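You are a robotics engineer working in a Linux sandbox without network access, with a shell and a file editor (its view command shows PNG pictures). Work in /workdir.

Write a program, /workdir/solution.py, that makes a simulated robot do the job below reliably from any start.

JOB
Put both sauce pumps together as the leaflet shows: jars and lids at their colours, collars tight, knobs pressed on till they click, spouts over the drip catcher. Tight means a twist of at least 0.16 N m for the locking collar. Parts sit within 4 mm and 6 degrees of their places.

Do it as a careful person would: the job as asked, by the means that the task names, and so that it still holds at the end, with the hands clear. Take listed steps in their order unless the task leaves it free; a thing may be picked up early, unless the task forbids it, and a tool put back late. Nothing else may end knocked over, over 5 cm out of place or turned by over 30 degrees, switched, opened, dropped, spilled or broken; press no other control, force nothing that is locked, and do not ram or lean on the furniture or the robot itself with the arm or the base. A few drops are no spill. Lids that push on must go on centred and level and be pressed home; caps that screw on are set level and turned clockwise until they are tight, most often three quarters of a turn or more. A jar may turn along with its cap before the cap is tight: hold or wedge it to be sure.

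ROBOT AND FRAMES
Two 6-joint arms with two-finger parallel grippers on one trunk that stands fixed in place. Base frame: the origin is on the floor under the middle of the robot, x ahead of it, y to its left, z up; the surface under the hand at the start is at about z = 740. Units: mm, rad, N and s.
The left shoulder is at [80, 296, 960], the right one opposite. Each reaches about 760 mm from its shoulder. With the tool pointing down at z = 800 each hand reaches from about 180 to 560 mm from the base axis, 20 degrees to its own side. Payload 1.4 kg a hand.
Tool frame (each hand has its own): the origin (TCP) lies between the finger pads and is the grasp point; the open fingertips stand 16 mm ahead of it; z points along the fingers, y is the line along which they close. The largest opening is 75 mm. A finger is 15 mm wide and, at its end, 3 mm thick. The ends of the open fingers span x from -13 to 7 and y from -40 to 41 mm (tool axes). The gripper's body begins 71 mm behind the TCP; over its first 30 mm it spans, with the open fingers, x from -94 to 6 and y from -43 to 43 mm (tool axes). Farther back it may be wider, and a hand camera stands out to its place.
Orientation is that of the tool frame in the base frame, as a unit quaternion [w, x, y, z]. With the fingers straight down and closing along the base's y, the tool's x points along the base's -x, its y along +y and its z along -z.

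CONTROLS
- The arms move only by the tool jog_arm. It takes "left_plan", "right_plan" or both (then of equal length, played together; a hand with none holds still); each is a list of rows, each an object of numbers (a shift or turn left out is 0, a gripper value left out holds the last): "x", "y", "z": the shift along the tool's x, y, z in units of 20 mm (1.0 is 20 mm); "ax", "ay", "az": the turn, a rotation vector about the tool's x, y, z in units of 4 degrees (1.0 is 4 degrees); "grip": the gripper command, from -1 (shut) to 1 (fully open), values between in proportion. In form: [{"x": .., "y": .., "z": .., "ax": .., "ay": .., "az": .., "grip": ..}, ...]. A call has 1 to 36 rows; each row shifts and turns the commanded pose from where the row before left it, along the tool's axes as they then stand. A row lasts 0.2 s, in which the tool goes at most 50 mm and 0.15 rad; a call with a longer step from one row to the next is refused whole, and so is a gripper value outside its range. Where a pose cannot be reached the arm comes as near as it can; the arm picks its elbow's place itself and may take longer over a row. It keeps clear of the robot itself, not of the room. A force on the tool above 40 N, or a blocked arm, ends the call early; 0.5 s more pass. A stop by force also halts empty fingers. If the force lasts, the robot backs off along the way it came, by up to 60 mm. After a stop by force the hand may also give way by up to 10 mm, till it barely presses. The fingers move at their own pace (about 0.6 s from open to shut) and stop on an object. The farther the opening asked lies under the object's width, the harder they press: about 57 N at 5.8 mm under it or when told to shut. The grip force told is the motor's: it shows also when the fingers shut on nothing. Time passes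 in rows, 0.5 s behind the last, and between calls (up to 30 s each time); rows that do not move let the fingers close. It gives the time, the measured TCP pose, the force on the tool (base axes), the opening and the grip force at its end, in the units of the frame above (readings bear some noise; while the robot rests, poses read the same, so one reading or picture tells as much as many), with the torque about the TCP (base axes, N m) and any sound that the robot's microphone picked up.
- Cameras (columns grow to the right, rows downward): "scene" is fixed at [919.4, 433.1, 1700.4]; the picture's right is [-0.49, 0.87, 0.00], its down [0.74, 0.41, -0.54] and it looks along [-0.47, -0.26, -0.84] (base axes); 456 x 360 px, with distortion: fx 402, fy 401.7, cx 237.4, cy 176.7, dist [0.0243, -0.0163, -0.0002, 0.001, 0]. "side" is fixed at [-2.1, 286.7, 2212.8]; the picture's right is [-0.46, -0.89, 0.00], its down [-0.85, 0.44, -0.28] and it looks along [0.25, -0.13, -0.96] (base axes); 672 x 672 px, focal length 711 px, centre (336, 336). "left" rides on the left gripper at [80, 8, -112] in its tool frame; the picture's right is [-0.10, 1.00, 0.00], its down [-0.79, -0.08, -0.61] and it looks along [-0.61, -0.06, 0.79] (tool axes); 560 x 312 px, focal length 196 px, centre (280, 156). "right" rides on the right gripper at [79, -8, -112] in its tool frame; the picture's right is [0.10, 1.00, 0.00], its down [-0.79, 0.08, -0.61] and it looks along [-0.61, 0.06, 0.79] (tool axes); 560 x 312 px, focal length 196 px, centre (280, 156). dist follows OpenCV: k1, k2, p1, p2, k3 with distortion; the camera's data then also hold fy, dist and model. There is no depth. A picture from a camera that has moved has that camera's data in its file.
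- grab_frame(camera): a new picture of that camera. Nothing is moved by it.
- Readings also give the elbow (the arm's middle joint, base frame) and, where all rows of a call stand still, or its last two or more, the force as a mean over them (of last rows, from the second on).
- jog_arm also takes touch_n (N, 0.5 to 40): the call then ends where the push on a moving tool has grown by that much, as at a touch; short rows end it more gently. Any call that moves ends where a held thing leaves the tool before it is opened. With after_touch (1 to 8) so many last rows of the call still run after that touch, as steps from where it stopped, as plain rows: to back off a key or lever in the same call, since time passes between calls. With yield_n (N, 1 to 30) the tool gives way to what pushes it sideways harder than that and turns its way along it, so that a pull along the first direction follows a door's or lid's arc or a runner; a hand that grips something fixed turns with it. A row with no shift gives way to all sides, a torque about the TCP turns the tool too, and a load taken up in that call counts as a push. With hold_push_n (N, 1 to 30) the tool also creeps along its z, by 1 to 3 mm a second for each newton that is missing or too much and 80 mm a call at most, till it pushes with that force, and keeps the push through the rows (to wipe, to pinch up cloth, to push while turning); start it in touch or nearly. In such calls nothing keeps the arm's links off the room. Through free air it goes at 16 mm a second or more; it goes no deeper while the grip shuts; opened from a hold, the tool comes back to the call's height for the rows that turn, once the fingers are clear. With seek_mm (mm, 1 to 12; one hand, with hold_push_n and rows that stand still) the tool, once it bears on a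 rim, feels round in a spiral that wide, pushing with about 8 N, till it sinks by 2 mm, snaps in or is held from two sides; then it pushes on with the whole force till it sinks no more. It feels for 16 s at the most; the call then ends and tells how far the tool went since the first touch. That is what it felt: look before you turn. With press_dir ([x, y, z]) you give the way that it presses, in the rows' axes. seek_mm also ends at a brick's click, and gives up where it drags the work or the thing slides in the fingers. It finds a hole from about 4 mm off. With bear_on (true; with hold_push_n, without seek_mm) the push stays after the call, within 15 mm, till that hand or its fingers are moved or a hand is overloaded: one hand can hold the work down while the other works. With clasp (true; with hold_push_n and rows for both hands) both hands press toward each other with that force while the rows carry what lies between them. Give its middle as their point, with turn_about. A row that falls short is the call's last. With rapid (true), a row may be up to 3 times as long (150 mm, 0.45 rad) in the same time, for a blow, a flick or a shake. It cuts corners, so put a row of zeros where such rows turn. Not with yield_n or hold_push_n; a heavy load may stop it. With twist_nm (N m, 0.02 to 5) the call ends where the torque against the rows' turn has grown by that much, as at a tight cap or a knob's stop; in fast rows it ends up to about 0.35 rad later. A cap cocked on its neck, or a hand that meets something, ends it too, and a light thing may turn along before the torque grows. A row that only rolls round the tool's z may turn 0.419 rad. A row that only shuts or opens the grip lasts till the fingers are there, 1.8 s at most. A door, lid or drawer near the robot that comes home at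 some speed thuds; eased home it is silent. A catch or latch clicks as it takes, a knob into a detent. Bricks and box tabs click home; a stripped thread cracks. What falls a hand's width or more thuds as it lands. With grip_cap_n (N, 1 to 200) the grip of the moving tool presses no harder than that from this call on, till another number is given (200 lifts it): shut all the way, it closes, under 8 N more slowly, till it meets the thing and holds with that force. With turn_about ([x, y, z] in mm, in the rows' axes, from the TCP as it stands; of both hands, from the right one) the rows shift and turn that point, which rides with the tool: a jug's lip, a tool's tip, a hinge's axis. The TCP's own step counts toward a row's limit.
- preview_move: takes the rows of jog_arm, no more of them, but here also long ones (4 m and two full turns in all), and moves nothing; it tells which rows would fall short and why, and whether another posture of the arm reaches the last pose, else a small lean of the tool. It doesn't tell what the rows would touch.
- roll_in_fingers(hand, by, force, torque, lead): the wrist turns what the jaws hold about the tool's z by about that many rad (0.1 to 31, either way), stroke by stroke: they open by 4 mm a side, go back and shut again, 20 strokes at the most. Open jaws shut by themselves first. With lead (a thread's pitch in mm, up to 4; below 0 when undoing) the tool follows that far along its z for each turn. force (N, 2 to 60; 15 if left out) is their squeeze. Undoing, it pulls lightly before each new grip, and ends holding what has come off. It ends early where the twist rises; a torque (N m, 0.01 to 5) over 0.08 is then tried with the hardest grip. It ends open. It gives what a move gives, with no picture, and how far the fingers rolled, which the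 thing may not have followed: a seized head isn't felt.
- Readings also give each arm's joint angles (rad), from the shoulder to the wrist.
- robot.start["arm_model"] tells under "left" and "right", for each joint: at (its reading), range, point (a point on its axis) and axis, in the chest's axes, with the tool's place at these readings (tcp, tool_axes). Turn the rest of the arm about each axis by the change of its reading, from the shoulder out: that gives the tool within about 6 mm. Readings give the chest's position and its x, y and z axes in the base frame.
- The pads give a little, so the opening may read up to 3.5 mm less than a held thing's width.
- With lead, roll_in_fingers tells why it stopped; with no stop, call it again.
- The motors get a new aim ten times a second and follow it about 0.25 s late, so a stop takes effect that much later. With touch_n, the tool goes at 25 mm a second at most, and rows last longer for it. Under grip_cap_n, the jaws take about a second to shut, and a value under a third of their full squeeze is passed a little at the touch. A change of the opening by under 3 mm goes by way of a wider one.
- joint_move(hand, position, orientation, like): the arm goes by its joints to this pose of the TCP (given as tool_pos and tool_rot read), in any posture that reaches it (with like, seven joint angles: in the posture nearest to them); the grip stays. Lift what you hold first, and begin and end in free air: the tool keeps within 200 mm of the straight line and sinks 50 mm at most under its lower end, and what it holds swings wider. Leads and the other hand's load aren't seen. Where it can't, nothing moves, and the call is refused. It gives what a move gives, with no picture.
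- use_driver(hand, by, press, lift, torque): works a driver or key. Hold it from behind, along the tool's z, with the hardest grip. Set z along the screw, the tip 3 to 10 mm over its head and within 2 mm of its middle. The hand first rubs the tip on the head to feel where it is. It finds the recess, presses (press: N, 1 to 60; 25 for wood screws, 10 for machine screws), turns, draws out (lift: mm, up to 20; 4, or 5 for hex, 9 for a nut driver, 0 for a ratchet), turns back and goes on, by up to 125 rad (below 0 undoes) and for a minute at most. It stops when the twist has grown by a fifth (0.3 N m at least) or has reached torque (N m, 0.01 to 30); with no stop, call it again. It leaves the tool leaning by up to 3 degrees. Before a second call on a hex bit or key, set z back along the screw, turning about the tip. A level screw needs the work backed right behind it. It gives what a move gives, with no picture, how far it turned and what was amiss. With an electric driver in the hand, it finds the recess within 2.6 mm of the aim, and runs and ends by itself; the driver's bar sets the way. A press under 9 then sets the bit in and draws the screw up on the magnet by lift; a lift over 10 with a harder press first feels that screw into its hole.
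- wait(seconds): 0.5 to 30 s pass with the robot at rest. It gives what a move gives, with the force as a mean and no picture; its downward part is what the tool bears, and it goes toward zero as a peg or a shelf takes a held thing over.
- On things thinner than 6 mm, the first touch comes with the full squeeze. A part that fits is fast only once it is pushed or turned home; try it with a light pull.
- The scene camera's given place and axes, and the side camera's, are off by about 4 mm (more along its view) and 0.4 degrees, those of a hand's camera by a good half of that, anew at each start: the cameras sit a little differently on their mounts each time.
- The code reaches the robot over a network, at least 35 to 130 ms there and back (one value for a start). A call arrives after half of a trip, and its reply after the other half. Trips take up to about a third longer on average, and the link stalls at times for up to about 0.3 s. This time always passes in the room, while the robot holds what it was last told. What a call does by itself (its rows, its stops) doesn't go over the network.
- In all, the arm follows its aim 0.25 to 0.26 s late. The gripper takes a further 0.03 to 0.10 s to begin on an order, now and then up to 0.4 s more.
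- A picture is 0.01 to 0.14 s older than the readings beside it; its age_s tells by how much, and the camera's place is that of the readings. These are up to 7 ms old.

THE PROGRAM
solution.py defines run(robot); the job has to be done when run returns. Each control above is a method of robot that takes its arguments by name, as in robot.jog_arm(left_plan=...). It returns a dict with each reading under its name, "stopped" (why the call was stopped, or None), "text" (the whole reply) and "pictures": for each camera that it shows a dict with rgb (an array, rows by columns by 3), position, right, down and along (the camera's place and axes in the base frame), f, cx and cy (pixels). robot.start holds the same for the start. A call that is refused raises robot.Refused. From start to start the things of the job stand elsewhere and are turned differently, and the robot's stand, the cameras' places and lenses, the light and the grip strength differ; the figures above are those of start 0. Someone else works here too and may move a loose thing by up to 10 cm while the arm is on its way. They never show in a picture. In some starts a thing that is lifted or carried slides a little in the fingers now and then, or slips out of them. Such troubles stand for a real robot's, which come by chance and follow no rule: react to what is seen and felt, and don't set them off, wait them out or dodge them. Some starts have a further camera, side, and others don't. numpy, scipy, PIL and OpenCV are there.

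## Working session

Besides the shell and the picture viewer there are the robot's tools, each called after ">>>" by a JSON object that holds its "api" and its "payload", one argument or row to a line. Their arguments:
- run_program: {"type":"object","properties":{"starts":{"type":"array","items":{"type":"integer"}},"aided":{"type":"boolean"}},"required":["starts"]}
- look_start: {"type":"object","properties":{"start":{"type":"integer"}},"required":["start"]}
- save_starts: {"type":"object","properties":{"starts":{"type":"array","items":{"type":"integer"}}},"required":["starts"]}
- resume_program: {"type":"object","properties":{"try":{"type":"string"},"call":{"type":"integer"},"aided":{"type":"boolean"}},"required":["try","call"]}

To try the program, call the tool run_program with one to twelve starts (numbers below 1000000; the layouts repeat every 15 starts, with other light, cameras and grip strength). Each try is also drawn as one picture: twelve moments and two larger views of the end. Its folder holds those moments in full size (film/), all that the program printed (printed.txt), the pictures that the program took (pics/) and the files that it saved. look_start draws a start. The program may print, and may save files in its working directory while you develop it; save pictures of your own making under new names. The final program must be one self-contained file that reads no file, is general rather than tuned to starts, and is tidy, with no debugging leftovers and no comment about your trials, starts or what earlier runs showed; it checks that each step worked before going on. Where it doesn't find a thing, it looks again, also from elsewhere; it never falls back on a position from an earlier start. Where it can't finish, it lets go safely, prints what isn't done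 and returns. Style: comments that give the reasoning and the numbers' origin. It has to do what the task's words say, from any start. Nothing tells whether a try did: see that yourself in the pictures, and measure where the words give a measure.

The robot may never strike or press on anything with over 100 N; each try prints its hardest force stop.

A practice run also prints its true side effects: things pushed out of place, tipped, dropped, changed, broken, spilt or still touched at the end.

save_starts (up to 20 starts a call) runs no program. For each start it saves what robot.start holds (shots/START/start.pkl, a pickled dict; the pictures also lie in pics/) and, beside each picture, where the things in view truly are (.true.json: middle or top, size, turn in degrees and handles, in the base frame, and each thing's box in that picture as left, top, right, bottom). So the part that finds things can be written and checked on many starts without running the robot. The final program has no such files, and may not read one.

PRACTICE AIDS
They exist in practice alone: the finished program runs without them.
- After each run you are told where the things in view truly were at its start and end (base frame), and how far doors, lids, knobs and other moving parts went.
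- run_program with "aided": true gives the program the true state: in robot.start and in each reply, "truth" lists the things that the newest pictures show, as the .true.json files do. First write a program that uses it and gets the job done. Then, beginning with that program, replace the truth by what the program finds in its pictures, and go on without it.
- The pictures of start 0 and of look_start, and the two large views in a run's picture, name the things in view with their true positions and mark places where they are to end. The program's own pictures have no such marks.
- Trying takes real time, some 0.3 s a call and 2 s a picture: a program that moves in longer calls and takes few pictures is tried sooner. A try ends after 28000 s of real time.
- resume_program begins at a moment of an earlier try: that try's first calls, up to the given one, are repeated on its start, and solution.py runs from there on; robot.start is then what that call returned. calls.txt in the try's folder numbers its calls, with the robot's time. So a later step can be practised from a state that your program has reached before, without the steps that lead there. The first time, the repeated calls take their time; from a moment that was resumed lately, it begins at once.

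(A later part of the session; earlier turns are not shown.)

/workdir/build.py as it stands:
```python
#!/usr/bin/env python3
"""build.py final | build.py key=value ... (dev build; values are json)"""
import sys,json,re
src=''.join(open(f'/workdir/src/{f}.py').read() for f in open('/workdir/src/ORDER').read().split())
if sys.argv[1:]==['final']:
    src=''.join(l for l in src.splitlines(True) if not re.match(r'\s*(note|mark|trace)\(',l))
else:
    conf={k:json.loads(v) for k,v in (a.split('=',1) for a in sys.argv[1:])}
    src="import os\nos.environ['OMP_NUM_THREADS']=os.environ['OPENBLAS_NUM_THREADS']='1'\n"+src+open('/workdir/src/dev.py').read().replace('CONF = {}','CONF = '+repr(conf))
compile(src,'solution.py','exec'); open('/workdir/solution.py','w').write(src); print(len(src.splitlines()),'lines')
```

>>> {"api": "run_program", "payload": {
  "starts": [90,92,94,95,97,98,99,101,102,104]
}}

```text
start 90: the program ran to its end; ended at 1139 s after 660 calls; force stops 0; side effects: none; picture: runs/042_start90/film.png
truly, at the start (base frame, mm): pump stand middle [486.0, 165.0, 766.0], turned -90.0 degrees; drip catcher middle [278.0, 525.0, 756.0], turned 87.0 degrees; red sauce jar middle [419.0, 478.0, 790.0], turned -86.0 degrees; pump body middle [596.0, 551.0, 799.0], turned -44.0 degrees; red jar lid middle [370.0, 349.0, 764.0], turned -86.0 degrees; valve ball middle [479.0, -95.0, 755.0], turned 65.0 degrees; pump spring middle [364.0, 69.0, 750.0], turned -178.0 degrees; pump plunger middle [550.0, -5.0, 792.0], turned -90.0 degrees; pump spout middle [468.0, -153.0, 756.0], turned -76.0 degrees; yellow sauce jar middle [413.0, 569.0, 790.0], turned -86.0 degrees; pump body middle [542.0, 435.0, 800.0], turned 87.0 degrees;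 yellow jar lid middle [513.0, 359.0, 764.0], turned -86.0 degrees; valve ball middle [331.0, 99.0, 747.0], turned -24.0 degrees; pump spring middle [661.0, -107.0, 762.0], turned -80.0 degrees; pump plunger middle [550.0, -75.0, 792.0], turned -90.0 degrees; pump spout middle [588.0, -263.0, 748.0], turned 105.0 degrees
truly, at the end (base frame, mm): pump stand middle [356.0, 132.0, 766.0], turned -88.0 degrees; drip catcher middle [297.0, 128.0, 756.0], turned -88.0 degrees; red sauce jar middle [385.0, 183.0, 790.0], turned -89.0 degrees; pump body middle [388.0, 83.0, 804.0], turned -88.0 degrees; red jar lid middle [385.0, 183.0, 837.0], turned -89.0 degrees; valve ball middle [406.0, 182.0, 767.0], turned -27.0 degrees; pump spring middle [406.0, 183.0, 800.0], turned 56.0 degrees; pump plunger middle [405.0, 183.0, 867.0], turned -39.0 degrees; pump spout middle [325.0, 181.0, 853.0], turned -87.0 degrees; yellow sauce jar middle [389.0, 83.0, 790.0], turned -89.0 degrees; pump body middle [386.0, 183.0, 804.0], turned -89.0 degrees; yellow jar lid middle [389.0, 83.0, 837.0], turned -88.0 degrees; valve ball middle [408.0, 83.0, 767.0], turned -136.0 degrees; pump spring middle [408.0, 84.0, 800.0], turned -114.0 degrees; pump plunger middle [408.0, 85.0, 867.0], turned -75.0 degrees; pump spout middle [328.0, 82.0, 853.0], turned -89.0 degrees

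start 92: the program ran to its end; ended at 1030 s after 530 calls; force stops 0; side effects: none; picture: runs/042_start92/film.png
truly, at the start (base frame, mm): pump stand middle [432.0, 181.0, 766.0], turned -87.0 degrees; drip catcher middle [277.0, 505.0, 757.0], turned -90.0 degrees; red sauce jar middle [365.0, 505.0, 790.0], turned -162.0 degrees; pump body middle [490.0, 655.0, 792.0], turned -79.0 degrees; red jar lid middle [320.0, 345.0, 764.0], turned -90.0 degrees; valve ball middle [325.0, -314.0, 747.0], turned 97.0 degrees; pump spring middle [245.0, 73.0, 750.0], turned -7.0 degrees; pump plunger middle [500.0, -5.0, 792.0], turned -90.0 degrees; pump spout middle [661.0, -211.0, 748.0], turned -14.0 degrees; yellow sauce jar middle [334.0, 685.0, 782.0], turned -6.0 degrees; pump body middle [609.0, 469.0, 792.0], turned -20.0 degrees; yellow jar lid middle [463.0, 345.0, 764.0], turned -90.0 degrees; valve ball middle [280.0, 85.0, 747.0], turned 26.0 degrees; pump spring middle [302.0, 62.0, 750.0], turned -176.0 degrees; pump plunger middle [500.0, -75.0, 792.0], turned -90.0 degrees; pump spout middle [580.0, -342.0, 748.0], turned 50.0 degrees
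truly, at the end (base frame, mm): pump stand middle [382.0, 139.0, 766.0], turned -86.0 degrees; drip catcher middle [322.0, 133.0, 756.0], turned -85.0 degrees; red sauce jar middle [408.0, 191.0, 790.0], turned -86.0 degrees; pump body middle [408.0, 191.0, 804.0], turned -86.0 degrees; red jar lid middle [320.0, 345.0, 764.0], turned -90.0 degrees; valve ball middle [325.0, -314.0, 747.0], turned 97.0 degrees; pump spring middle [245.0, 73.0, 750.0], turned -7.0 degrees; pump plunger middle [500.0, -5.0, 792.0], turned -90.0 degrees; pump spout middle [661.0, -211.0, 748.0], turned -14.0 degrees; yellow sauce jar middle [417.0, 92.0, 790.0], turned -85.0 degrees; pump body middle [609.0, 469.0, 792.0], turned -20.0 degrees; yellow jar lid middle [463.0, 345.0, 764.0], turned -90.0 degrees; pump spring middle [518.0, 471.0, 758.0], turned 32.0 degrees; pump plunger middle [500.0, -75.0, 792.0], turned -90.0 degrees; pump spout middle [580.0, -342.0, 748.0], turned 50.0 degrees; locking collar middle [271.0, -168.0, 757.0], turned -114.0 degrees
Not done: body (yellow), red lid (red), yellow lid (yellow), ball (red), ball (yellow), spring (red), spring (yellow), plunger (red), plunger (yellow), collar (red), collar (yellow), knob (red), knob (yellow), spout (red), spout (yellow); no body is to be seen

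start 94: the program ran to its end; ended at 1213 s after 724 calls; force stops 0; side effects: none; picture: runs/042_start94/film.png
truly, at the start (base frame, mm): pump stand middle [521.0, 51.0, 766.0], turned -175.0 degrees; drip catcher middle [377.0, 405.0, 757.0], turned -90.0 degrees; red sauce jar middle [477.0, 333.0, 790.0], turned 104.0 degrees; pump body middle [704.0, 566.0, 792.0], turned 158.0 degrees; red jar lid middle [420.0, 245.0, 764.0], turned -90.0 degrees; valve ball middle [504.0, -297.0, 755.0], turned -96.0 degrees; pump spring middle [505.0, -157.0, 770.0], turned -100.0 degrees; pump plunger middle [600.0, -105.0, 792.0], turned -90.0 degrees; pump spout middle [577.0, -265.0, 782.0], turned -90.0 degrees; yellow sauce jar middle [521.0, 507.0, 790.0], turned 123.0 degrees; pump body middle [634.0, 367.0, 800.0], turned -172.0 degrees; yellow jar lid middle [563.0, 245.0, 764.0], turned -90.0 degrees; valve ball middle [356.0, -212.0, 755.0], turned 100.0 degrees; pump spring middle [313.0, -245.0, 762.0], turned 88.0 degrees; pump plunger middle [600.0, -175.0, 792.0], turned -90.0 degrees; pump spout middle [643.0, -308.0, 752.0], turned 158.0 degrees
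truly, at the end (base frame, mm): pump stand middle [383.0, 85.0, 766.0], turned -172.0 degrees; drip catcher middle [376.0, 143.0, 756.0], turned -172.0 degrees; red sauce jar middle [437.0, 60.0, 790.0], turned 7.0 degrees; pump body middle [338.0, 47.0, 804.0], turned -174.0 degrees; red jar lid middle [437.0, 60.0, 837.0], turned -173.0 degrees; valve ball middle [340.0, 28.0, 767.0], turned 30.0 degrees; pump spring middle [440.0, 40.0, 800.0], turned -169.0 degrees; pump plunger middle [440.0, 41.0, 867.0], turned -104.0 degrees; pump spout middle [332.0, 108.0, 853.0], turned -174.0 degrees; yellow sauce jar middle [338.0, 47.0, 790.0], turned 7.0 degrees; pump body middle [438.0, 61.0, 804.0], turned -173.0 degrees; yellow jar lid middle [338.0, 47.0, 837.0], turned -174.0 degrees; valve ball middle [440.0, 41.0, 767.0], turned 93.0 degrees; pump spring middle [340.0, 28.0, 800.0], turned 36.0 degrees; pump plunger middle [340.0, 28.0, 867.0], turned 0.0 degrees; pump spout middle [432.0, 121.0, 853.0], turned -176.0 degrees

start 95: the program ran to its end; ended at 1113 s after 657 calls; force stops 0; side effects: none; picture: runs/042_start95/film.png
truly, at the start (base frame, mm): pump stand middle [501.0, 75.0, 766.0], turned -94.0 degrees; drip catcher middle [368.0, 414.0, 757.0], turned -93.0 degrees; red sauce jar middle [466.0, 374.0, 790.0], turned -93.0 degrees; pump body middle [658.0, 495.0, 798.0], turned -46.0 degrees; red jar lid middle [404.0, 252.0, 764.0], turned -93.0 degrees; valve ball middle [547.0, -49.0, 747.0], turned -112.0 degrees; pump spring middle [417.0, -99.0, 770.0], turned -36.0 degrees; pump plunger middle [600.0, -105.0, 792.0], turned -90.0 degrees; pump spout middle [605.0, -230.0, 756.0], turned -125.0 degrees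; yellow sauce jar middle [509.0, 520.0, 789.0], turned -22.0 degrees; pump body middle [651.0, 392.0, 798.0], turned -95.0 degrees; yellow jar lid middle [547.0, 246.0, 764.0], turned -93.0 degrees; valve ball middle [548.0, -144.0, 755.0], turned -22.0 degrees; pump spring middle [564.0, -255.0, 770.0], turned -175.0 degrees; pump plunger middle [600.0, -175.0, 792.0], turned -90.0 degrees; pump spout middle [537.0, -340.0, 756.0], turned -65.0 degrees
truly, at the end (base frame, mm): pump stand middle [369.0, 100.0, 766.0], turned -94.0 degrees; drip catcher middle [310.0, 103.0, 756.0], turned -94.0 degrees; red sauce jar middle [403.0, 148.0, 790.0], turned -95.0 degrees; pump body middle [396.0, 49.0, 804.0], turned -95.0 degrees; red jar lid middle [403.0, 148.0, 837.0], turned -95.0 degrees; valve ball middle [422.0, 145.0, 767.0], turned -24.0 degrees; pump spring middle [422.0, 146.0, 800.0], turned -7.0 degrees; pump plunger middle [423.0, 146.0, 867.0], turned -46.0 degrees; pump spout middle [343.0, 152.0, 853.0], turned -93.0 degrees; yellow sauce jar middle [397.0, 48.0, 790.0], turned -94.0 degrees; pump body middle [403.0, 148.0, 804.0], turned -95.0 degrees; yellow jar lid middle [396.0, 48.0, 837.0], turned -94.0 degrees; pump spring middle [416.0, 47.0, 800.0], turned -160.0 degrees; pump plunger middle [416.0, 48.0, 867.0], turned -88.0 degrees; pump spout middle [336.0, 54.0, 853.0], turned -95.0 degrees; locking collar middle [423.0, 146.0, 852.0], turned -134.0 degrees

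start 97: the program ran to its end; ended at 1355 s after 816 calls; force stops 0; side effects: none; picture: runs/042_start97/film.png
truly, at the start (base frame, mm): pump stand middle [437.0, 67.0, 766.0], turned -93.0 degrees; drip catcher middle [256.0, 412.0, 757.0], turned -103.0 degrees; red sauce jar middle [384.0, 382.0, 790.0], turned -93.0 degrees; pump body middle [506.0, 412.0, 800.0], turned -170.0 degrees; red jar lid middle [321.0, 260.0, 764.0], turned -93.0 degrees; pump spring middle [230.0, -296.0, 762.0], turned 163.0 degrees; pump plunger middle [500.0, -105.0, 792.0], turned -90.0 degrees; pump spout middle [557.0, -296.0, 756.0], turned -69.0 degrees; yellow sauce jar middle [423.0, 547.0, 782.0], turned 95.0 degrees; pump body middle [596.0, 355.0, 792.0], turned -152.0 degrees; yellow jar lid middle [464.0, 253.0, 764.0], turned -93.0 degrees; valve ball middle [486.0, -415.0, 747.0], turned -9.0 degrees; pump spring middle [268.0, -410.0, 750.0], turned -4.0 degrees; pump plunger middle [500.0, -175.0, 792.0], turned -90.0 degrees; pump spout middle [616.0, -403.0, 748.0], turned -115.0 degrees; locking collar middle [328.0, -256.0, 757.0], turned -114.0 degrees
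truly, at the end (base frame, mm): pump stand middle [365.0, 91.0, 766.0], turned -92.0 degrees; drip catcher middle [306.0, 92.0, 756.0], turned 88.0 degrees; red sauce jar middle [398.0, 140.0, 790.0], turned -93.0 degrees; pump body middle [397.0, 140.0, 804.0], turned -93.0 degrees; red jar lid middle [397.0, 140.0, 837.0], turned -92.0 degrees; pump spring middle [417.0, 139.0, 800.0], turned -168.0 degrees; pump plunger middle [417.0, 140.0, 867.0], turned -42.0 degrees; pump spout middle [337.0, 143.0, 853.0], turned -93.0 degrees; yellow sauce jar middle [395.0, 41.0, 790.0], turned 87.0 degrees; pump body middle [394.0, 40.0, 804.0], turned -93.0 degrees; yellow jar lid middle [393.0, 41.0, 837.0], turned -93.0 degrees; pump spring middle [415.0, 39.0, 800.0], turned 27.0 degrees; pump plunger middle [415.0, 39.0, 867.0], turned 97.0 degrees; pump spout middle [334.0, 43.0, 853.0], turned -93.0 degrees; locking collar middle [417.0, 139.0, 852.0], turned 93.0 degrees; pump knob middle [417.0, 140.0, 913.0], turned 164.0 degrees

start 98: the program ran to its end; ended at 1236 s after 712 calls; force stops 0; side effects: none; picture: runs/042_start98/film.png
truly, at the start (base frame, mm): pump stand middle [387.0, 100.0, 766.0], turned -89.0 degrees; drip catcher middle [262.0, 465.0, 757.0], turned -82.0 degrees; red sauce jar middle [366.0, 443.0, 790.0], turned -82.0 degrees; pump body middle [560.0, 553.0, 797.0], turned -114.0 degrees; red jar lid middle [326.0, 312.0, 764.0], turned -82.0 degrees; valve ball middle [300.0, -167.0, 755.0], turned -2.0 degrees; pump spring middle [210.0, -60.0, 762.0], turned -169.0 degrees; pump plunger middle [500.0, -55.0, 792.0], turned -90.0 degrees; pump spout middle [510.0, -242.0, 756.0], turned 90.0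 degrees; yellow sauce jar middle [344.0, 593.0, 788.0], turned 43.0 degrees; pump body middle [633.0, 441.0, 792.0], turned 70.0 degrees; yellow jar lid middle [467.0, 331.0, 764.0], turned -82.0 degrees; valve ball middle [543.0, -136.0, 755.0], turned -8.0 degrees; pump spring middle [350.0, -259.0, 770.0], turned -105.0 degrees; pump plunger middle [500.0, -125.0, 792.0], turned -90.0 degrees; pump spout middle [525.0, -334.0, 752.0], turned 97.0 degrees
truly, at the end (base frame, mm): pump stand middle [367.0, 90.0, 766.0], turned -86.0 degrees; drip catcher middle [307.0, 84.0, 756.0], turned -86.0 degrees; red sauce jar middle [395.0, 142.0, 790.0], turned -87.0 degrees; pump body middle [402.0, 41.0, 804.0], turned -87.0 degrees; red jar lid middle [396.0, 142.0, 837.0], turned -87.0 degrees; pump spring middle [416.0, 143.0, 800.0], turned 24.0 degrees; pump plunger middle [416.0, 144.0, 867.0], turned 2.0 degrees; pump spout middle [336.0, 139.0, 853.0], turned -87.0 degrees; yellow sauce jar middle [402.0, 42.0, 790.0], turned -87.0 degrees; pump body middle [396.0, 142.0, 804.0], turned -88.0 degrees; yellow jar lid middle [401.0, 41.0, 837.0], turned -87.0 degrees; valve ball middle [417.0, 143.0, 767.0], turned 80.0 degrees; pump spring middle [422.0, 43.0, 800.0], turned -113.0 degrees; pump plunger middle [422.0, 43.0, 867.0], turned -37.0 degrees; pump spout middle [342.0, 38.0, 853.0], turned -86.0 degrees; locking collar middle [416.0, 143.0, 852.0], turned -39.0 degrees

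start 99: the program ran to its end; ended at 1455 s after 870 calls; force stops 0; side effects: none; picture: runs/042_start99/film.png
truly, at the start (base frame, mm): pump stand middle [383.0, 66.0, 766.0], turned -87.0 degrees; drip catcher middle [313.0, 415.0, 757.0], turned 97.0 degrees; red sauce jar middle [405.0, 383.0, 790.0], turned -175.0 degrees; pump body middle [562.0, 472.0, 800.0], turned 167.0 degrees; red jar lid middle [363.0, 282.0, 764.0], turned -86.0 degrees; valve ball middle [527.0, 3.0, 747.0], turned -145.0 degrees; pump spring middle [579.0, 122.0, 762.0], turned 27.0 degrees; pump plunger middle [550.0, -105.0, 792.0], turned -90.0 degrees; pump spout middle [519.0, -240.0, 756.0], turned -116.0 degrees; yellow sauce jar middle [382.0, 586.0, 787.0], turned 10.0 degrees; pump body middle [701.0, 387.0, 792.0], turned -169.0 degrees; yellow jar lid middle [506.0, 292.0, 764.0], turned -86.0 degrees; valve ball middle [678.0, -222.0, 747.0], turned -173.0 degrees; pump spring middle [552.0, -58.0, 762.0], turned 155.0 degrees; pump plunger middle [550.0, -175.0, 792.0], turned -90.0 degrees; pump spout middle [471.0, -360.0, 752.0], turned 170.0 degrees
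truly, at the end (base frame, mm): pump stand middle [359.0, 94.0, 766.0], turned -89.0 degrees; drip catcher middle [300.0, 91.0, 756.0], turned 91.0 degrees; red sauce jar middle [390.0, 144.0, 790.0], turned -90.0 degrees; pump body middle [390.0, 144.0, 804.0], turned -90.0 degrees; red jar lid middle [390.0, 144.0, 837.0], turned -90.0 degrees; pump spring middle [411.0, 144.0, 800.0], turned 155.0 degrees; pump plunger middle [410.0, 144.0, 867.0], turned -101.0 degrees; pump spout middle [330.0, 142.0, 853.0], turned -86.0 degrees; yellow sauce jar middle [393.0, 44.0, 790.0], turned -90.0 degrees; pump body middle [394.0, 43.0, 804.0], turned -89.0 degrees; yellow jar lid middle [393.0, 43.0, 837.0], turned -89.0 degrees; valve ball middle [413.0, 43.0, 767.0], turned 91.0 degrees; pump spring middle [414.0, 42.0, 800.0], turned -59.0 degrees; pump plunger middle [414.0, 43.0, 867.0], turned -80.0 degrees; pump spout middle [333.0, 42.0, 853.0], turned -88.0 degrees; locking collar middle [410.0, 144.0, 852.0], turned 17.0 degrees

start 101: the program ran to its end; ended at 1110 s after 692 calls; force stops 0; side effects: none; picture: runs/042_start101/film.png
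truly, at the start (base frame, mm): pump stand middle [505.0, 223.0, 766.0], turned -93.0 degrees; drip catcher middle [333.0, 556.0, 757.0], turned -91.0 degrees; red sauce jar middle [433.0, 519.0, 790.0], turned -91.0 degrees; pump body middle [578.0, 619.0, 800.0], turned -25.0 degrees; red jar lid middle [374.0, 395.0, 764.0], turned -91.0 degrees; valve ball middle [428.0, -32.0, 755.0], turned -124.0 degrees; pump spring middle [481.0, -152.0, 770.0], turned -12.0 degrees; pump plunger middle [565.0, 52.0, 792.0], turned -91.0 degrees; pump spout middle [580.0, -115.0, 756.0], turned -54.0 degrees; yellow sauce jar middle [445.0, 656.0, 790.0], turned -1.0 degrees; pump body middle [545.0, 517.0, 800.0], turned -91.0 degrees; yellow jar lid middle [517.0, 393.0, 764.0], turned -91.0 degrees; valve ball middle [267.0, 220.0, 747.0], turned 157.0 degrees; pump spring middle [370.0, 313.0, 762.0], turned -53.0 degrees; pump plunger middle [563.0, -18.0, 792.0], turned -91.0 degrees; pump spout middle [532.0, -217.0, 752.0], turned 70.0 degrees
truly, at the end (base frame, mm): pump stand middle [397.0, 199.0, 766.0], turned -90.0 degrees; drip catcher middle [338.0, 198.0, 756.0], turned -90.0 degrees; red sauce jar middle [429.0, 249.0, 790.0], turned -91.0 degrees; pump body middle [429.0, 149.0, 804.0], turned -91.0 degrees; red jar lid middle [428.0, 249.0, 837.0], turned -92.0 degrees; valve ball middle [450.0, 148.0, 767.0], turned -115.0 degrees; pump plunger middle [448.0, 248.0, 867.0], turned -65.0 degrees; pump spout middle [368.0, 252.0, 853.0], turned -93.0 degrees; yellow sauce jar middle [428.0, 149.0, 790.0], turned -91.0 degrees; pump body middle [428.0, 249.0, 804.0], turned -92.0 degrees; yellow jar lid middle [428.0, 148.0, 837.0], turned -91.0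 degrees; valve ball middle [448.0, 248.0, 767.0], turned 94.0 degrees; pump spring middle [448.0, 248.0, 800.0], turned 114.0 degrees; pump plunger middle [450.0, 149.0, 867.0], turned -36.0 degrees; pump spout middle [369.0, 149.0, 853.0], turned -91.0 degrees; locking collar middle [448.0, 248.0, 852.0], turned 108.0 degrees

start 102: the program ran to its end; ended at 1206 s after 738 calls; force stops 0; side effects: none; picture: runs/042_start102/film.png
truly, at the start (base frame, mm): pump stand middle [544.0, 114.0, 766.0], turned -101.0 degrees; drip catcher middle [373.0, 466.0, 757.0], turned -92.0 degrees; red sauce jar middle [503.0, 407.0, 790.0], turned 10.0 degrees; pump body middle [615.0, 445.0, 800.0], turned 172.0 degrees; red jar lid middle [410.0, 304.0, 764.0], turned -92.0 degrees; valve ball middle [616.0, -175.0, 755.0], turned -100.0 degrees; pump spring middle [398.0, 90.0, 762.0], turned -165.0 degrees; pump plunger middle [599.0, -49.0, 792.0], turned -90.0 degrees; pump spout middle [541.0, -281.0, 756.0], turned -15.0 degrees; yellow sauce jar middle [498.0, 532.0, 790.0], turned -49.0 degrees; pump body middle [761.0, 433.0, 792.0], turned 165.0 degrees; yellow jar lid middle [553.0, 299.0, 764.0], turned -92.0 degrees; valve ball middle [424.0, -60.0, 755.0], turned -119.0 degrees; pump spring middle [420.0, -283.0, 770.0], turned -43.0 degrees; pump plunger middle [599.0, -119.0, 792.0], turned -90.0 degrees; pump spout middle [638.0, -410.0, 748.0], turned -15.0 degrees
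truly, at the end (base frame, mm): pump stand middle [408.0, 142.0, 766.0], turned -102.0 degrees; drip catcher middle [350.0, 153.0, 756.0], turned -102.0 degrees; red sauce jar middle [449.0, 184.0, 790.0], turned 77.0 degrees; pump body middle [450.0, 184.0, 804.0], turned -103.0 degrees; red jar lid middle [451.0, 185.0, 837.0], turned -104.0 degrees; valve ball middle [449.0, 81.0, 767.0], turned -158.0 degrees; pump spring middle [470.0, 180.0, 800.0], turned -14.0 degrees; pump plunger middle [469.0, 180.0, 867.0], turned -110.0 degrees; pump spout middle [391.0, 197.0, 853.0], turned -102.0 degrees; yellow sauce jar middle [429.0, 86.0, 790.0], turned -103.0 degrees; pump body middle [430.0, 86.0, 804.0], turned -103.0 degrees; yellow jar lid middle [429.0, 86.0, 837.0], turned -103.0 degrees; valve ball middle [470.0, 180.0, 767.0], turned -122.0 degrees; pump spring middle [449.0, 82.0, 800.0], turned -88.0 degrees; pump plunger middle [450.0, 82.0, 867.0], turned -94.0 degrees; pump spout middle [370.0, 99.0, 853.0], turned -102.0 degrees

start 104: the program ran to its end; ended at 1276 s after 750 calls; force stops 0; side effects: none; picture: runs/042_start104/film.png
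truly, at the start (base frame, mm): pump stand middle [459.0, 123.0, 766.0], turned -84.0 degrees; drip catcher middle [258.0, 501.0, 757.0], turned -92.0 degrees; red sauce jar middle [388.0, 441.0, 790.0], turned -1.0 degrees; pump body middle [496.0, 558.0, 800.0], turned -178.0 degrees; red jar lid middle [296.0, 340.0, 764.0], turned -92.0 degrees; valve ball middle [231.0, 261.0, 747.0], turned -51.0 degrees; pump spring middle [257.0, -115.0, 770.0], turned 116.0 degrees; pump plunger middle [500.0, -55.0, 792.0], turned -90.0 degrees; pump spout middle [438.0, -174.0, 756.0], turned -116.0 degrees; yellow sauce jar middle [360.0, 555.0, 790.0], turned -92.0 degrees; pump body middle [504.0, 448.0, 800.0], turned -101.0 degrees; yellow jar lid middle [439.0, 335.0, 764.0], turned -92.0 degrees; valve ball middle [447.0, -301.0, 755.0], turned 63.0 degrees; pump spring middle [348.0, 8.0, 750.0], turned -179.0 degrees; pump plunger middle [500.0, -125.0, 792.0], turned -90.0 degrees; pump spout middle [609.0, -323.0, 748.0], turned 43.0 degrees
truly, at the end (base frame, mm): pump stand middle [347.0, 102.0, 766.0], turned -82.0 degrees; drip catcher middle [288.0, 93.0, 756.0], turned 99.0 degrees; red sauce jar middle [371.0, 156.0, 790.0], turned -83.0 degrees; pump body middle [385.0, 58.0, 804.0], turned -84.0 degrees; red jar lid middle [371.0, 157.0, 837.0], turned -83.0 degrees; valve ball middle [392.0, 160.0, 767.0], turned -38.0 degrees; pump plunger middle [392.0, 160.0, 867.0], turned -34.0 degrees; pump spout middle [312.0, 148.0, 853.0], turned -82.0 degrees; yellow sauce jar middle [385.0, 57.0, 790.0], turned -83.0 degrees; pump body middle [372.0, 157.0, 804.0], turned -82.0 degrees; yellow jar lid middle [384.0, 58.0, 837.0], turned -83.0 degrees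; valve ball middle [404.0, 61.0, 767.0], turned 26.0 degrees; pump plunger middle [404.0, 60.0, 867.0], turned -34.0 degrees; pump spout middle [325.0, 51.0, 853.0], turned -83.0 degrees; locking collar middle [392.0, 159.0, 852.0], turned 102.0 degrees; pump knob middle [392.0, 160.0, 913.0], turned -58.0 degrees
```

View /workdir/runs/042_start92/film.png

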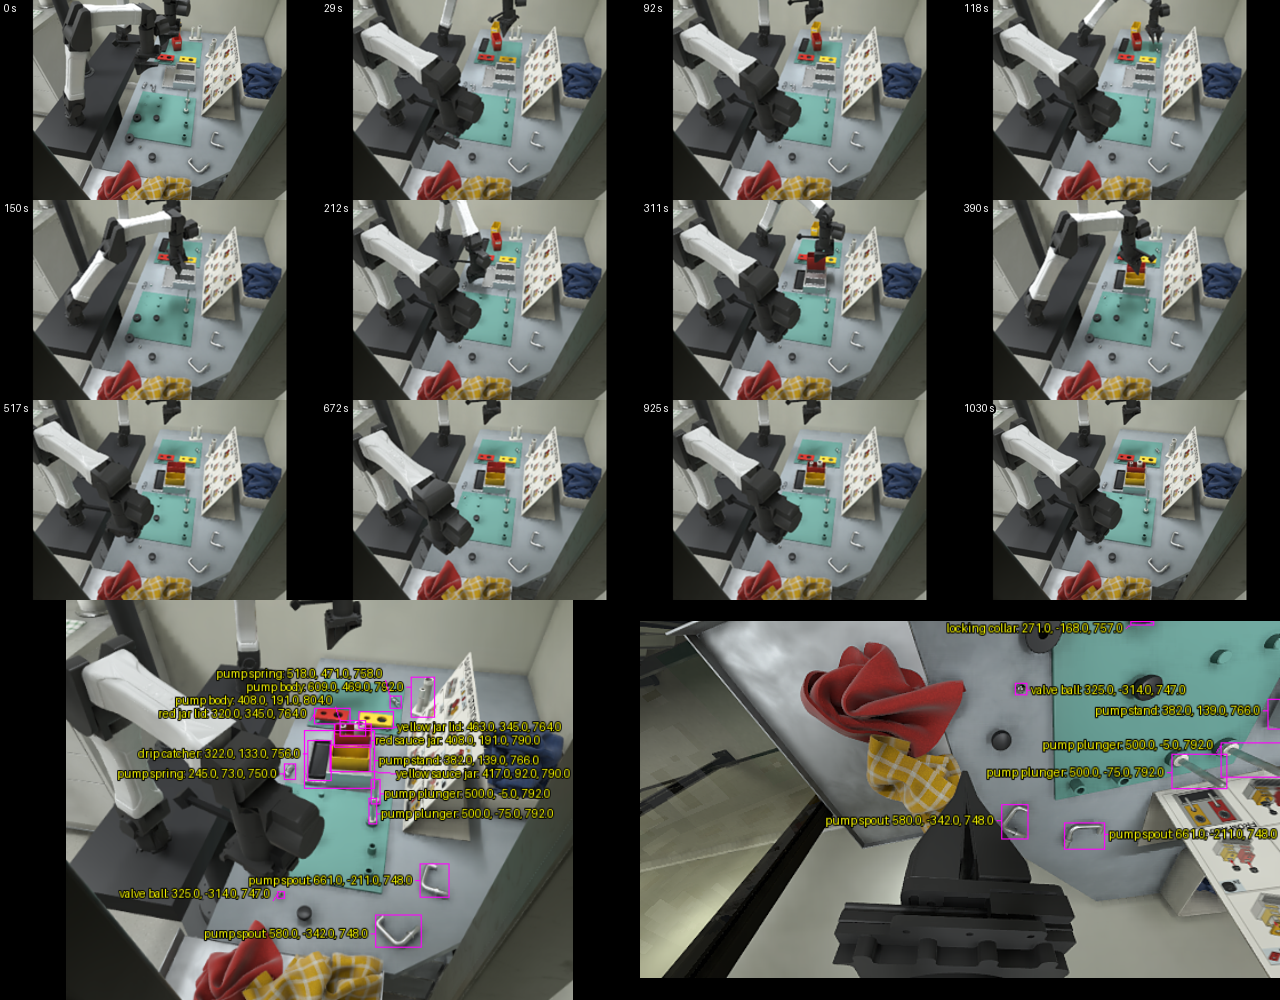

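```bash
cd /workdir; ls runs/042_start92 runs/042_start92/pics | head -30; ls runs/042_start92/pics | wc -l; head -c 600 runs/042_start92/calls.txt; wc -c runs/042_*/printed.txt; cat src/find.py
```

```text
runs/042_start92:
calls.txt
film
film.png
pics
printed.txt
solution.py

runs/042_start92/pics:
000_left.json
000_left.png
000_right.json
000_right.png
000_scene.json
000_scene.png
000_side.json
000_side.png
007_left.json
007_left.png
009_left.json
009_left.png
011_left.json
011_left.png
014_left.json
014_left.png
016_left.json
016_left.png
019_left.json
019_left.png
021_left.json
456
1 10.0 s joint_move
2 12.7 s jog_arm
3 13.5 s joint_move
4 16.1 s jog_arm
5 16.2 s grab_frame
6 18.0 s jog_arm
7 18.1 s grab_frame
8 19.7 s jog_arm
9 19.8 s grab_frame
10 22.3 s jog_arm
11 22.4 s grab_frame
12 25.8 s jog_arm
13 25.9 s grab_frame
14 29.4 s jog_arm
15 29.4 s grab_frame
16 31.7 s jog_arm
17 31.8 s grab_frame
18 33.8 s jog_arm
19 33.9 s grab_frame
20 36.1 s jog_arm
21 36.2 s grab_frame
22 37.3 s jog_arm
23 41.9 s jog_arm
24 42.0 s grab_frame
25 43.7 s jog_arm
26 43.7 s grab_frame
27 45.6 s jog_arm
28 45.7 s grab_frame
29 48.3 s jog_arm
30 48.4 s grab_frame
31 50.3 s jog_arm
32 50.  0 runs/042_start101/printed.txt
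  0 runs/042_start102/printed.txt
  0 runs/042_start104/printed.txt
  0 runs/042_start90/printed.txt
261 runs/042_start92/printed.txt
  0 runs/042_start94/printed.txt
  0 runs/042_start95/printed.txt
  0 runs/042_start97/printed.txt
  0 runs/042_start98/printed.txt
  0 runs/042_start99/printed.txt
261 total


# ---------------------------------------------------------------- finding things

def silhouette(picture, kind, T, grow):
    """The pixels that a part at T (in the picture's frame) covers, and so many mm round them."""
    mask = np.zeros(picture.covered.shape, np.uint8)
    p = apply(T, kind.cloud)
    p = p[p[:, 2] > 40]
    uv = np.rint(picture.project(p)).astype(int)
    inside = (uv >= 0).all(1) & (uv < [picture.width, picture.height]).all(1)
    size = np.ceil((kind.step / 2 + grow) * picture.f / p[:, 2]).astype(int)
    for n in np.unique(size[inside]):
        dots = np.zeros_like(mask)
        dots[tuple(uv[inside & (size == n)].T[::-1])] = 1
        mask |= cv2.dilate(dots, cv2.getStructuringElement(cv2.MORPH_ELLIPSE, (2 * n + 1, 2 * n + 1)))
    return mask > 0


class Finder:
    """Finds parts in the pictures that the world holds. Tints, summed over all pictures on a map of the table, propose
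    places; there the parts' edges are fitted in several pictures at once. What is found is masked out."""

    CELL = 4.0

    def __init__(self, world, low=(120, -620), high=(850, 850)):
        self.world, self.pictures = world, list(world.pictures)
        self.cells = np.stack(np.meshgrid(*[np.arange(a, b, self.CELL) for a, b in zip(low, high)], indexing='ij'), -1)
        self.explained = {picture: picture.covered.copy() for picture in self.pictures}

    def heat(self, tint, height, size):
        """How much of the tint the pictures show at that height over each cell, on average over size mm."""
        xy = self.cells.reshape(-1, 2)
        points = np.column_stack([xy, self.world.ground(xy) + height])
        total, weight = np.zeros((2, len(xy)))
        for picture in self.pictures:
            p = apply(inv(picture.T), points)
            at = np.flatnonzero(picture.shows(p))
            u, v = np.rint(picture.project(p[at])).astype(int).T
            w = ~self.explained[picture][v, u] * (300 / np.linalg.norm(p[at], axis=1)) ** 3
            total[at] += w * picture.tint(tint)[v, u]
            weight[at] += w
        total, weight = [cv2.GaussianBlur(a.reshape(self.cells.shape[:2]), (0, 0), size / self.CELL) for a in (total, weight)]
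        return total / (weight + 0.25)

    def explain(self, thing):
        for picture in self.pictures:
            T = self.world.in_camera(picture, thing)
            if thing.kind.tint == 'green':  # things lie on the mats, so only their edges are accounted for
                lines, edges = np.zeros(picture.covered.shape + (2,), np.uint8), Edges(picture, thing.shape, T, most=9999)
                u, v = np.rint(edges.uv).astype(int).T
                lines[v, u, (np.abs(edges.p[:, :2]).max(1) > 149).astype(int)] = 1
                holders, border = cv2.dilate(lines, np.ones((7, 7))).transpose(2, 0, 1) > 0
                self.explained[picture] |= holders | border & picture.straight()  # a ball may lie right on the border
            else:
                self.explained[picture] |= silhouette(picture, thing.kind, T, 2.0)

    def views(self, shape, T, most):
        """The nearest pictures that show a shape at T unhidden, as a fit takes them."""
        probes = apply(T, shape.middle + 0.3 * (shape.high - shape.low) * np.vstack([np.eye(3), -np.eye(3)]))
        ranked = []
        for picture in self.pictures:
            C = inv(picture.T)
            p = apply(C, probes)
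            ok = picture.shows(p)
            if ok.sum() >= 3:
                u, v = np.rint(picture.project(p[ok])).astype(int).T
                ranked.append((((~self.explained[picture][v, u]).sum() + 1) / np.linalg.norm(p.mean(0)) ** 2, picture, C))
        ranked.sort(key=lambda r: -r[0])
        return [(picture, C, self.world.in_the_way(picture, shape, C @ T)) for _, picture, C in ranked[:most]]

    def scan(self, kind, rest, period, spot, reach):
        """The best few poses of a part that rests in that way within reach of the spot, by a coarse match of edges."""
        shape, found = kind.shape, []
        base = frame((*spot, self.world.ground(spot[None])[0]))
        views = self.views(shape, base @ rest, 3)
        stride = 30 if shape.radius < 100 else 15
        shifts = np.linspace(-reach, reach, 2 * min(10, math.ceil(reach / 2.5)) + 1)
        grid = np.stack(np.meshgrid(shifts, shifts, np.radians([-stride / 3, 0, stride / 3] if period else [0])), -1).reshape(-1, 3)
        moves = np.zeros((len(grid), 6))
        moves[:, [0, 1, 5]] = grid
        for yaw in range(0, period or 1, stride):
            U = frame(R=rot_z(yaw)) @ rest
            edges = [e for picture, C, others in views for e in cues(picture, shape, C @ base @ U, others, 70)]
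            if edges:
                worth = agreement(edges, moves @ adjoint(inv(U)).T, 1.4 if shape.radius < 35 else 2.8)
                found.append((worth.max(), nudge(base, moves[worth.argmax()]) @ U))
        return [T for _, T in sorted(found, key=lambda f: -f[0])[:2]]

    def settle(self, kind, T):
        """Fits a part from a rough resting pose."""
        T = self.world.grounded(kind, T)
        return Fit(self.views(kind.shape, T, 4), kind.shape, T, self.world.resting(kind, T, 4.0, 7.0), 700)

    def adopt(self, kind, T):
        """Adds a part to the world, and lets every picture have its say on it."""
        thing = self.world.add(kind, T, self.world.resting(kind, T, 3.0, 3.0))
        for picture in self.pictures:
            self.world.study(picture, [thing])
        self.explain(thing)
        if kind.name == 'spout' and tilt_of(T) > 135:
            thing.rise += 18  # out of its holder

    def find_mats(self):
        """The two green mats come first: they are large enough to be fitted while the arms' errors are still unknown.
        Each is the square that covers the most green; the one with the small parts' holders is on the right."""
        green, side = np.minimum(self.heat('green', MAT, 4) * 2, 1).astype(np.float32), round(300 / self.CELL)
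        found = []
        for _ in range(2):
            best = (0,)
            for yaw in range(-20, 21, 2):
                turn = cv2.getRotationMatrix2D((side * 0.7, side * 0.7), -yaw, 1)
                turn[:, 2] += turn[:, :2] @ [side * 0.2, side * 0.2]
                square = cv2.warpAffine(np.ones((side, side), np.float32), turn, (round(side * 1.4) | 1,) * 2)
                covered = cv2.filter2D(green, -1, square, borderType=cv2.BORDER_CONSTANT)
                at = np.unravel_index(covered.argmax(), covered.shape)
                best = max(best, (covered[at], *self.cells[at], -yaw))
            if best[0] < 0.2 * side ** 2:
                return
            found.append(frame((*best[1:3], TABLE), rot_z(best[3] - 90)))
            green[np.abs(self.cells - best[1:3]).max(-1) < 190] = 0
        for name, T in zip(('small mat', 'lid mat'), sorted(found, key=lambda T: T[1, 3])):
            self.world.add(KINDS[name], T, variances([15, 15, 0.2], [0.05, 0.05, 4]))
        # The pictures that show most of a mat go first, and narrow down where the others have to search.
        pairs = [(picture, mat) for picture in self.pictures for mat in self.world.mats()]
        for _ in range(2):
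            shown = {(p, m): Edges(p, m.shape, self.world.in_camera(p, m), most=9999).weight.sum() for p, m in pairs}
            pairs = [(p, m) for p, m in sorted(pairs, key=shown.get, reverse=True)
                     if shown[p, m] > 80 and not self.world.study(p, [m])[m].good]
        for mat in self.world.mats():
            self.explain(mat)

    def plausible(self, kind, fit):
        """Whether a fit shows enough edges, has the part's tint, and takes up no room that another thing has."""
        if fit.score < kind.least_score:
            return False
        cloud = apply(fit.T, kind.cloud[::3])
        if any((t.shape.distance(apply(inv(t.T), cloud)) < 1).mean() > 0.15 for t in self.world.things
               if t.kind.tint != 'green' and kind.name != 'stand'):
            return False
        shares = []
        for picture, C, _ in fit.views:
            mask = silhouette(picture, kind, C @ fit.T, -1.0) & ~self.explained[picture]
            shares.append((picture.tint(kind.tint)[mask].sum(), mask.sum()))
        tinted, whole = np.sum(shares, 0)
        trace('      tint', round(tinted / max(whole, 1), 2))
        return tinted > (0.15 if kind.name in ('leaflet', 'stand', 'body') else 0.4) * max(whole, 20)

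    def best(self, kind, poses):
        """The best plausible fit from those rough poses, as a list of one or none."""
        fits = sorted((self.settle(kind, T) for T in poses), key=lambda fit: -fit.score)
        trace('   ', kind.name, [(*apply(f.T, kind.shape.middle)[:2].round().astype(int).tolist(), round(180 - tilt_of(f.T)), round(f.score, 2)) for f in fits[:4]])
        return next(([fit] for fit in fits if self.plausible(kind, fit)), [])

    def best_near(self, kind, rests, spot, reach):
        return self.best(kind, [T for rest, period in rests for T in
                                self.scan(kind, shifted(rest, -apply(rest, kind.shape.middle) * [1, 1, 0]), period, spot, reach)])

    def missing(self, kind):
        return len(self.world.named(kind.name)) < kind.count

    def candidates(self, kind, rests):
        """Fits at the most promising places: in the kind's holders, and where its tint stands alone and is not accounted for."""
        for x, y in kind.holders if rests is kind.rests else ():
            spot = apply(self.world.mats()[0].T, (x, y, 0))[:2]
            yield from self.best(kind, self.scan(kind, LEVEL, 0 if kind.round else 360, spot, 2.5))
        size, untried, known = kind.shape.radius * 0.35, self.world.on_table(self.cells, 6), None
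        for leaflet in self.world.named('leaflet'):  # nothing can be fetched from under it or behind it
            across, behind = ((self.cells - leaflet.T[:2, 3]) @ np.array([leaflet.T[:2, 0], unit(leaflet.T[:2, 1])]).T).transpose(2, 0, 1)
            untried &= (np.abs(across) > 225) | (behind < -68)
        for _ in range((24 if kind.shape.radius < 30 else 12) if rests else 0):
            if known != len(self.world.things):
                known, heat = len(self.world.things), self.heat(kind.tint, np.clip(apply(rests[0][0], kind.shape.middle)[2], 8, 50), size)
                heat -= 0.7 * cv2.GaussianBlur(heat, (0, 0), (2 * size + 20) / self.CELL)
            if (heat * untried).max() > 0.08:
                spot = self.cells[np.unravel_index((heat * untried).argmax(), heat.shape)]
                trace(spot, round((heat * untried).max(), 2))
                untried &= np.linalg.norm(self.cells - spot, axis=-1) > max(1.5 * size, 20)
                yield from self.best_near(kind, rests, spot, min(0.55 * kind.shape.radius + 4, 60))

    def find(self, kind):
        """Looks for the missing parts of a kind: as they usually rest, and then as they may have fallen. A clear fit
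        is taken at once, a weak one only if no other spot has a better."""
        def trust(fit):
            return fit.score - 0.15 * self.world.missed(kind, fit.T)

        def take(fit):
            if self.missing(kind) and self.plausible(kind, fit):
                if fit.score < 0.55 or kind.round:  # it may lie another way up
                    fit = max([fit] + self.best_near(kind, likely, apply(fit.T, kind.shape.middle)[:2], 12), key=trust)
                self.adopt(kind, fit.T)

        weak, likely = [], kind.rests + (kind.falls if self.world.missed(kind) else [])
        for rests in (kind.rests, kind.falls):
            for fit in self.candidates(kind, rests) if self.missing(kind) else ():
                weak.append(fit)
                if trust(fit) > kind.least_score + 0.12:
                    take(weak.pop())
                if not self.missing(kind):
                    return
            for fit in sorted(weak, key=trust, reverse=True):
                if rests is kind.falls or trust(fit) > kind.least_score + 0.05:
                    take(fit)

    def marks(self, T):
        """How much the colour marks of a stand at T show red on the left and yellow on the right, less the opposite."""
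        patch = np.array([(x, -30.6, z) for x in range(26, 75, 6) for z in (37, 40, 43)])
        seen = []
        for side in (-1, 1):
            shown = []
            for picture in self.pictures:
                C = inv(picture.T) @ T
                p = apply(C, patch * [side, 1, 1])
                if inv(C)[1, 3] < -30 - 0.2 * inv(C)[2, 3] and picture.shows(p).all():
                    u, v = np.rint(picture.project(p)).astype(int).T
                    shown.append(side * (picture.tint('yellow') - picture.tint('red'))[v, u].mean())
            seen.append(max(shown, key=abs, default=0))
        return sum(seen) / 2

    def find_stand(self):
        """The stand is too smooth to show on the map, so the gap between the mats is searched, and then farther out.
        Its pockets look the same from both ends, but only its front has the colour marks."""
        kind, middle, fits = KINDS['stand'], np.mean([mat.T[:2, 3] for mat in self.world.mats()], 0), []
        for aside in (0, -110, 110):
            for ahead in (-100, 10, 120):
                poses = self.scan(kind, LEVEL, 360, middle + [ahead, aside], 60)
                for fit in self.best(kind, poses):
                    fits += [fit] + self.best(kind, [fit.T @ frame((0, 2 * POCKET_Y, 0), rot_z(180))])
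            trace('marks', [(round(f.score, 2), round(self.marks(f.T), 2)) for f in fits])
            fits = [fit for fit in fits if abs(self.marks(fit.T)) > 0.12]
            if fits:
                fit = max(fits, key=lambda fit: fit.score)
                self.world.red_side = -np.sign(self.marks(fit.T))
                return fit
        return None

    def review(self):
        """Fits the things that are known already, and forgets the loose ones that the pictures no longer show."""
        world = self.world
        for thing in [t for t in world.things if t.lost]:
            world.remove(thing)
        for thing in sorted(world.things, key=lambda t: (t.kind.tint != 'green', -t.shape.radius)):
            if thing.name not in FIXED and not thing.parent:
                fit = self.settle(thing.kind, thing.T)
                trace('review', thing.name, fit.score, fit.count)
                if fit.count and fit.score < thing.kind.least_score + 0.04:
                    if len(world.family(thing)) == 1:
                        world.remove(thing)
                        continue
                    fit = self.find_stand() or fit
                world.move(thing, fit.T, world.resting(thing.kind, fit.T, 2.0, 2.0))
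            for picture in self.pictures:
                world.study(picture, [thing])
            self.explain(thing)

    def find_all(self):
        """The kinds are looked for from the plainest to the faintest, so that no part is taken for a smaller one."""
        world = self.world
        if world.mats():
            self.review()
        else:
            self.find_mats()
        if not world.mats():
            raise Trouble('the mats are not to be seen')
        for picture in self.pictures:
            rays = picture.rays(np.dstack(np.mgrid[:picture.height, :picture.width][::-1])) @ picture.T[:3, :3].T
            floor = picture.T[:2, 3] + rays[..., :2] * (TABLE - picture.T[2, 3]) / np.minimum(rays[..., 2:], -1e-3)
            self.explained[picture] |= ~world.on_table(floor, 5)
        for kind in KINDS.values():
            if kind.name == 'leaflet' and self.missing(kind):  # it stands behind the gap between the mats
                for fit in self.best_near(kind, kind.rests, np.mean([mat.T[:2, 3] for mat in world.mats()], 0) + [240, 0], 60):
                    self.adopt(kind, fit.T)
            if kind.name == 'stand' and self.missing(kind):
                for fit in filter(None, [self.find_stand()]):
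                    self.adopt(kind, fit.T)
            if kind.name not in FIXED + ('stand',):
                self.find(kind)
```

```bash
cd /workdir; cp solution.py /tmp/final_1400.py; ./build.py calls=60 minutes=10 trace=1; cat tools/*.py | grep -c . ; ls tools; sed -n 1,40p tools/refind.py 2>/dev/null
```

```text
2972 lines
1293
b0.py
balls.py
balls2.py
body.py
body2.py
body3.py
bun0.py
bun1.py
bun2.py
bun3.py
bun4.py
cand.py
cat2.py
dbg.py
det0.py
det1.py
detall.sh
dims.py
err.py
fing0.py
fing1.py
fing2.py
fnd.py
kin0.py
l.sh
lag.py
lean.py
lg.sh
lib.py
lk.py
looks.py
none.py
ortho.py
plan0.py
plan1.py
plan2.py
refine.py
reg0.py
replay.py
room0.py
rt.py
rt0.py
scores.py
sheet.py
showdet.py
sp1.py
state.py
stiff.py
sub.py
t1.py
t2.py
t3.py
t_fit.py
t_kin.py
topple.py
tr.sh
twin.py
two.sh
views.py
why.py
wide.py
wide2.py
yaw.py
yaws.py
zoom.py
zoomdet.py
```

>>> {"api": "run_program", "payload": {
  "starts": [92]
}}

```text
start 92: the program ran to its end; ended at 119 s after 61 calls; force stops 0; side effects: none; picture: runs/043_start92/film.png
truly, at the start (base frame, mm): pump stand middle [432.0, 181.0, 766.0], turned -87.0 degrees; drip catcher middle [277.0, 505.0, 757.0], turned -90.0 degrees; red sauce jar middle [365.0, 505.0, 790.0], turned -162.0 degrees; pump body middle [490.0, 655.0, 792.0], turned -79.0 degrees; red jar lid middle [320.0, 345.0, 764.0], turned -90.0 degrees; valve ball middle [325.0, -314.0, 747.0], turned 97.0 degrees; pump spring middle [245.0, 73.0, 750.0], turned -7.0 degrees; pump plunger middle [500.0, -5.0, 792.0], turned -90.0 degrees; pump spout middle [661.0, -211.0, 748.0], turned -14.0 degrees; yellow sauce jar middle [334.0, 685.0, 782.0], turned -6.0 degrees; pump body middle [609.0, 469.0, 792.0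], turned -20.0 degrees; yellow jar lid middle [463.0, 345.0, 764.0], turned -90.0 degrees; valve ball middle [280.0, 85.0, 747.0], turned 26.0 degrees; pump spring middle [302.0, 62.0, 750.0], turned -176.0 degrees; pump plunger middle [500.0, -75.0, 792.0], turned -90.0 degrees; pump spout middle [580.0, -342.0, 748.0], turned 50.0 degrees
truly, at the end (base frame, mm): pump stand middle [432.0, 181.0, 766.0], turned -87.0 degrees; drip catcher middle [277.0, 505.0, 757.0], turned -90.0 degrees; red sauce jar middle [365.0, 505.0, 790.0], turned -162.0 degrees; pump body middle [490.0, 655.0, 792.0], turned -79.0 degrees; red jar lid middle [320.0, 345.0, 764.0], turned -90.0 degrees; valve ball middle [325.0, -314.0, 747.0], turned 97.0 degrees; pump spring middle [245.0, 73.0, 750.0], turned -7.0 degrees; pump plunger middle [500.0, -5.0, 792.0], turned -90.0 degrees; pump spout middle [661.0, -211.0, 748.0], turned -14.0 degrees; yellow sauce jar middle [334.0, 685.0, 782.0], turned -6.0 degrees; pump body middle [609.0, 469.0, 792.0], turned -20.0 degrees; yellow jar lid middle [463.0, 345.0, 764.0], turned -90.0 degrees; pump spring middle [267.0, -32.0, 758.0], turned -180.0 degrees; pump plunger middle [500.0, -75.0, 792.0], turned -90.0 degrees; pump spout middle [580.0, -342.0, 748.0], turned 50.0 degrees; locking collar middle [271.0, -168.0, 757.0], turned -114.0 degrees
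```

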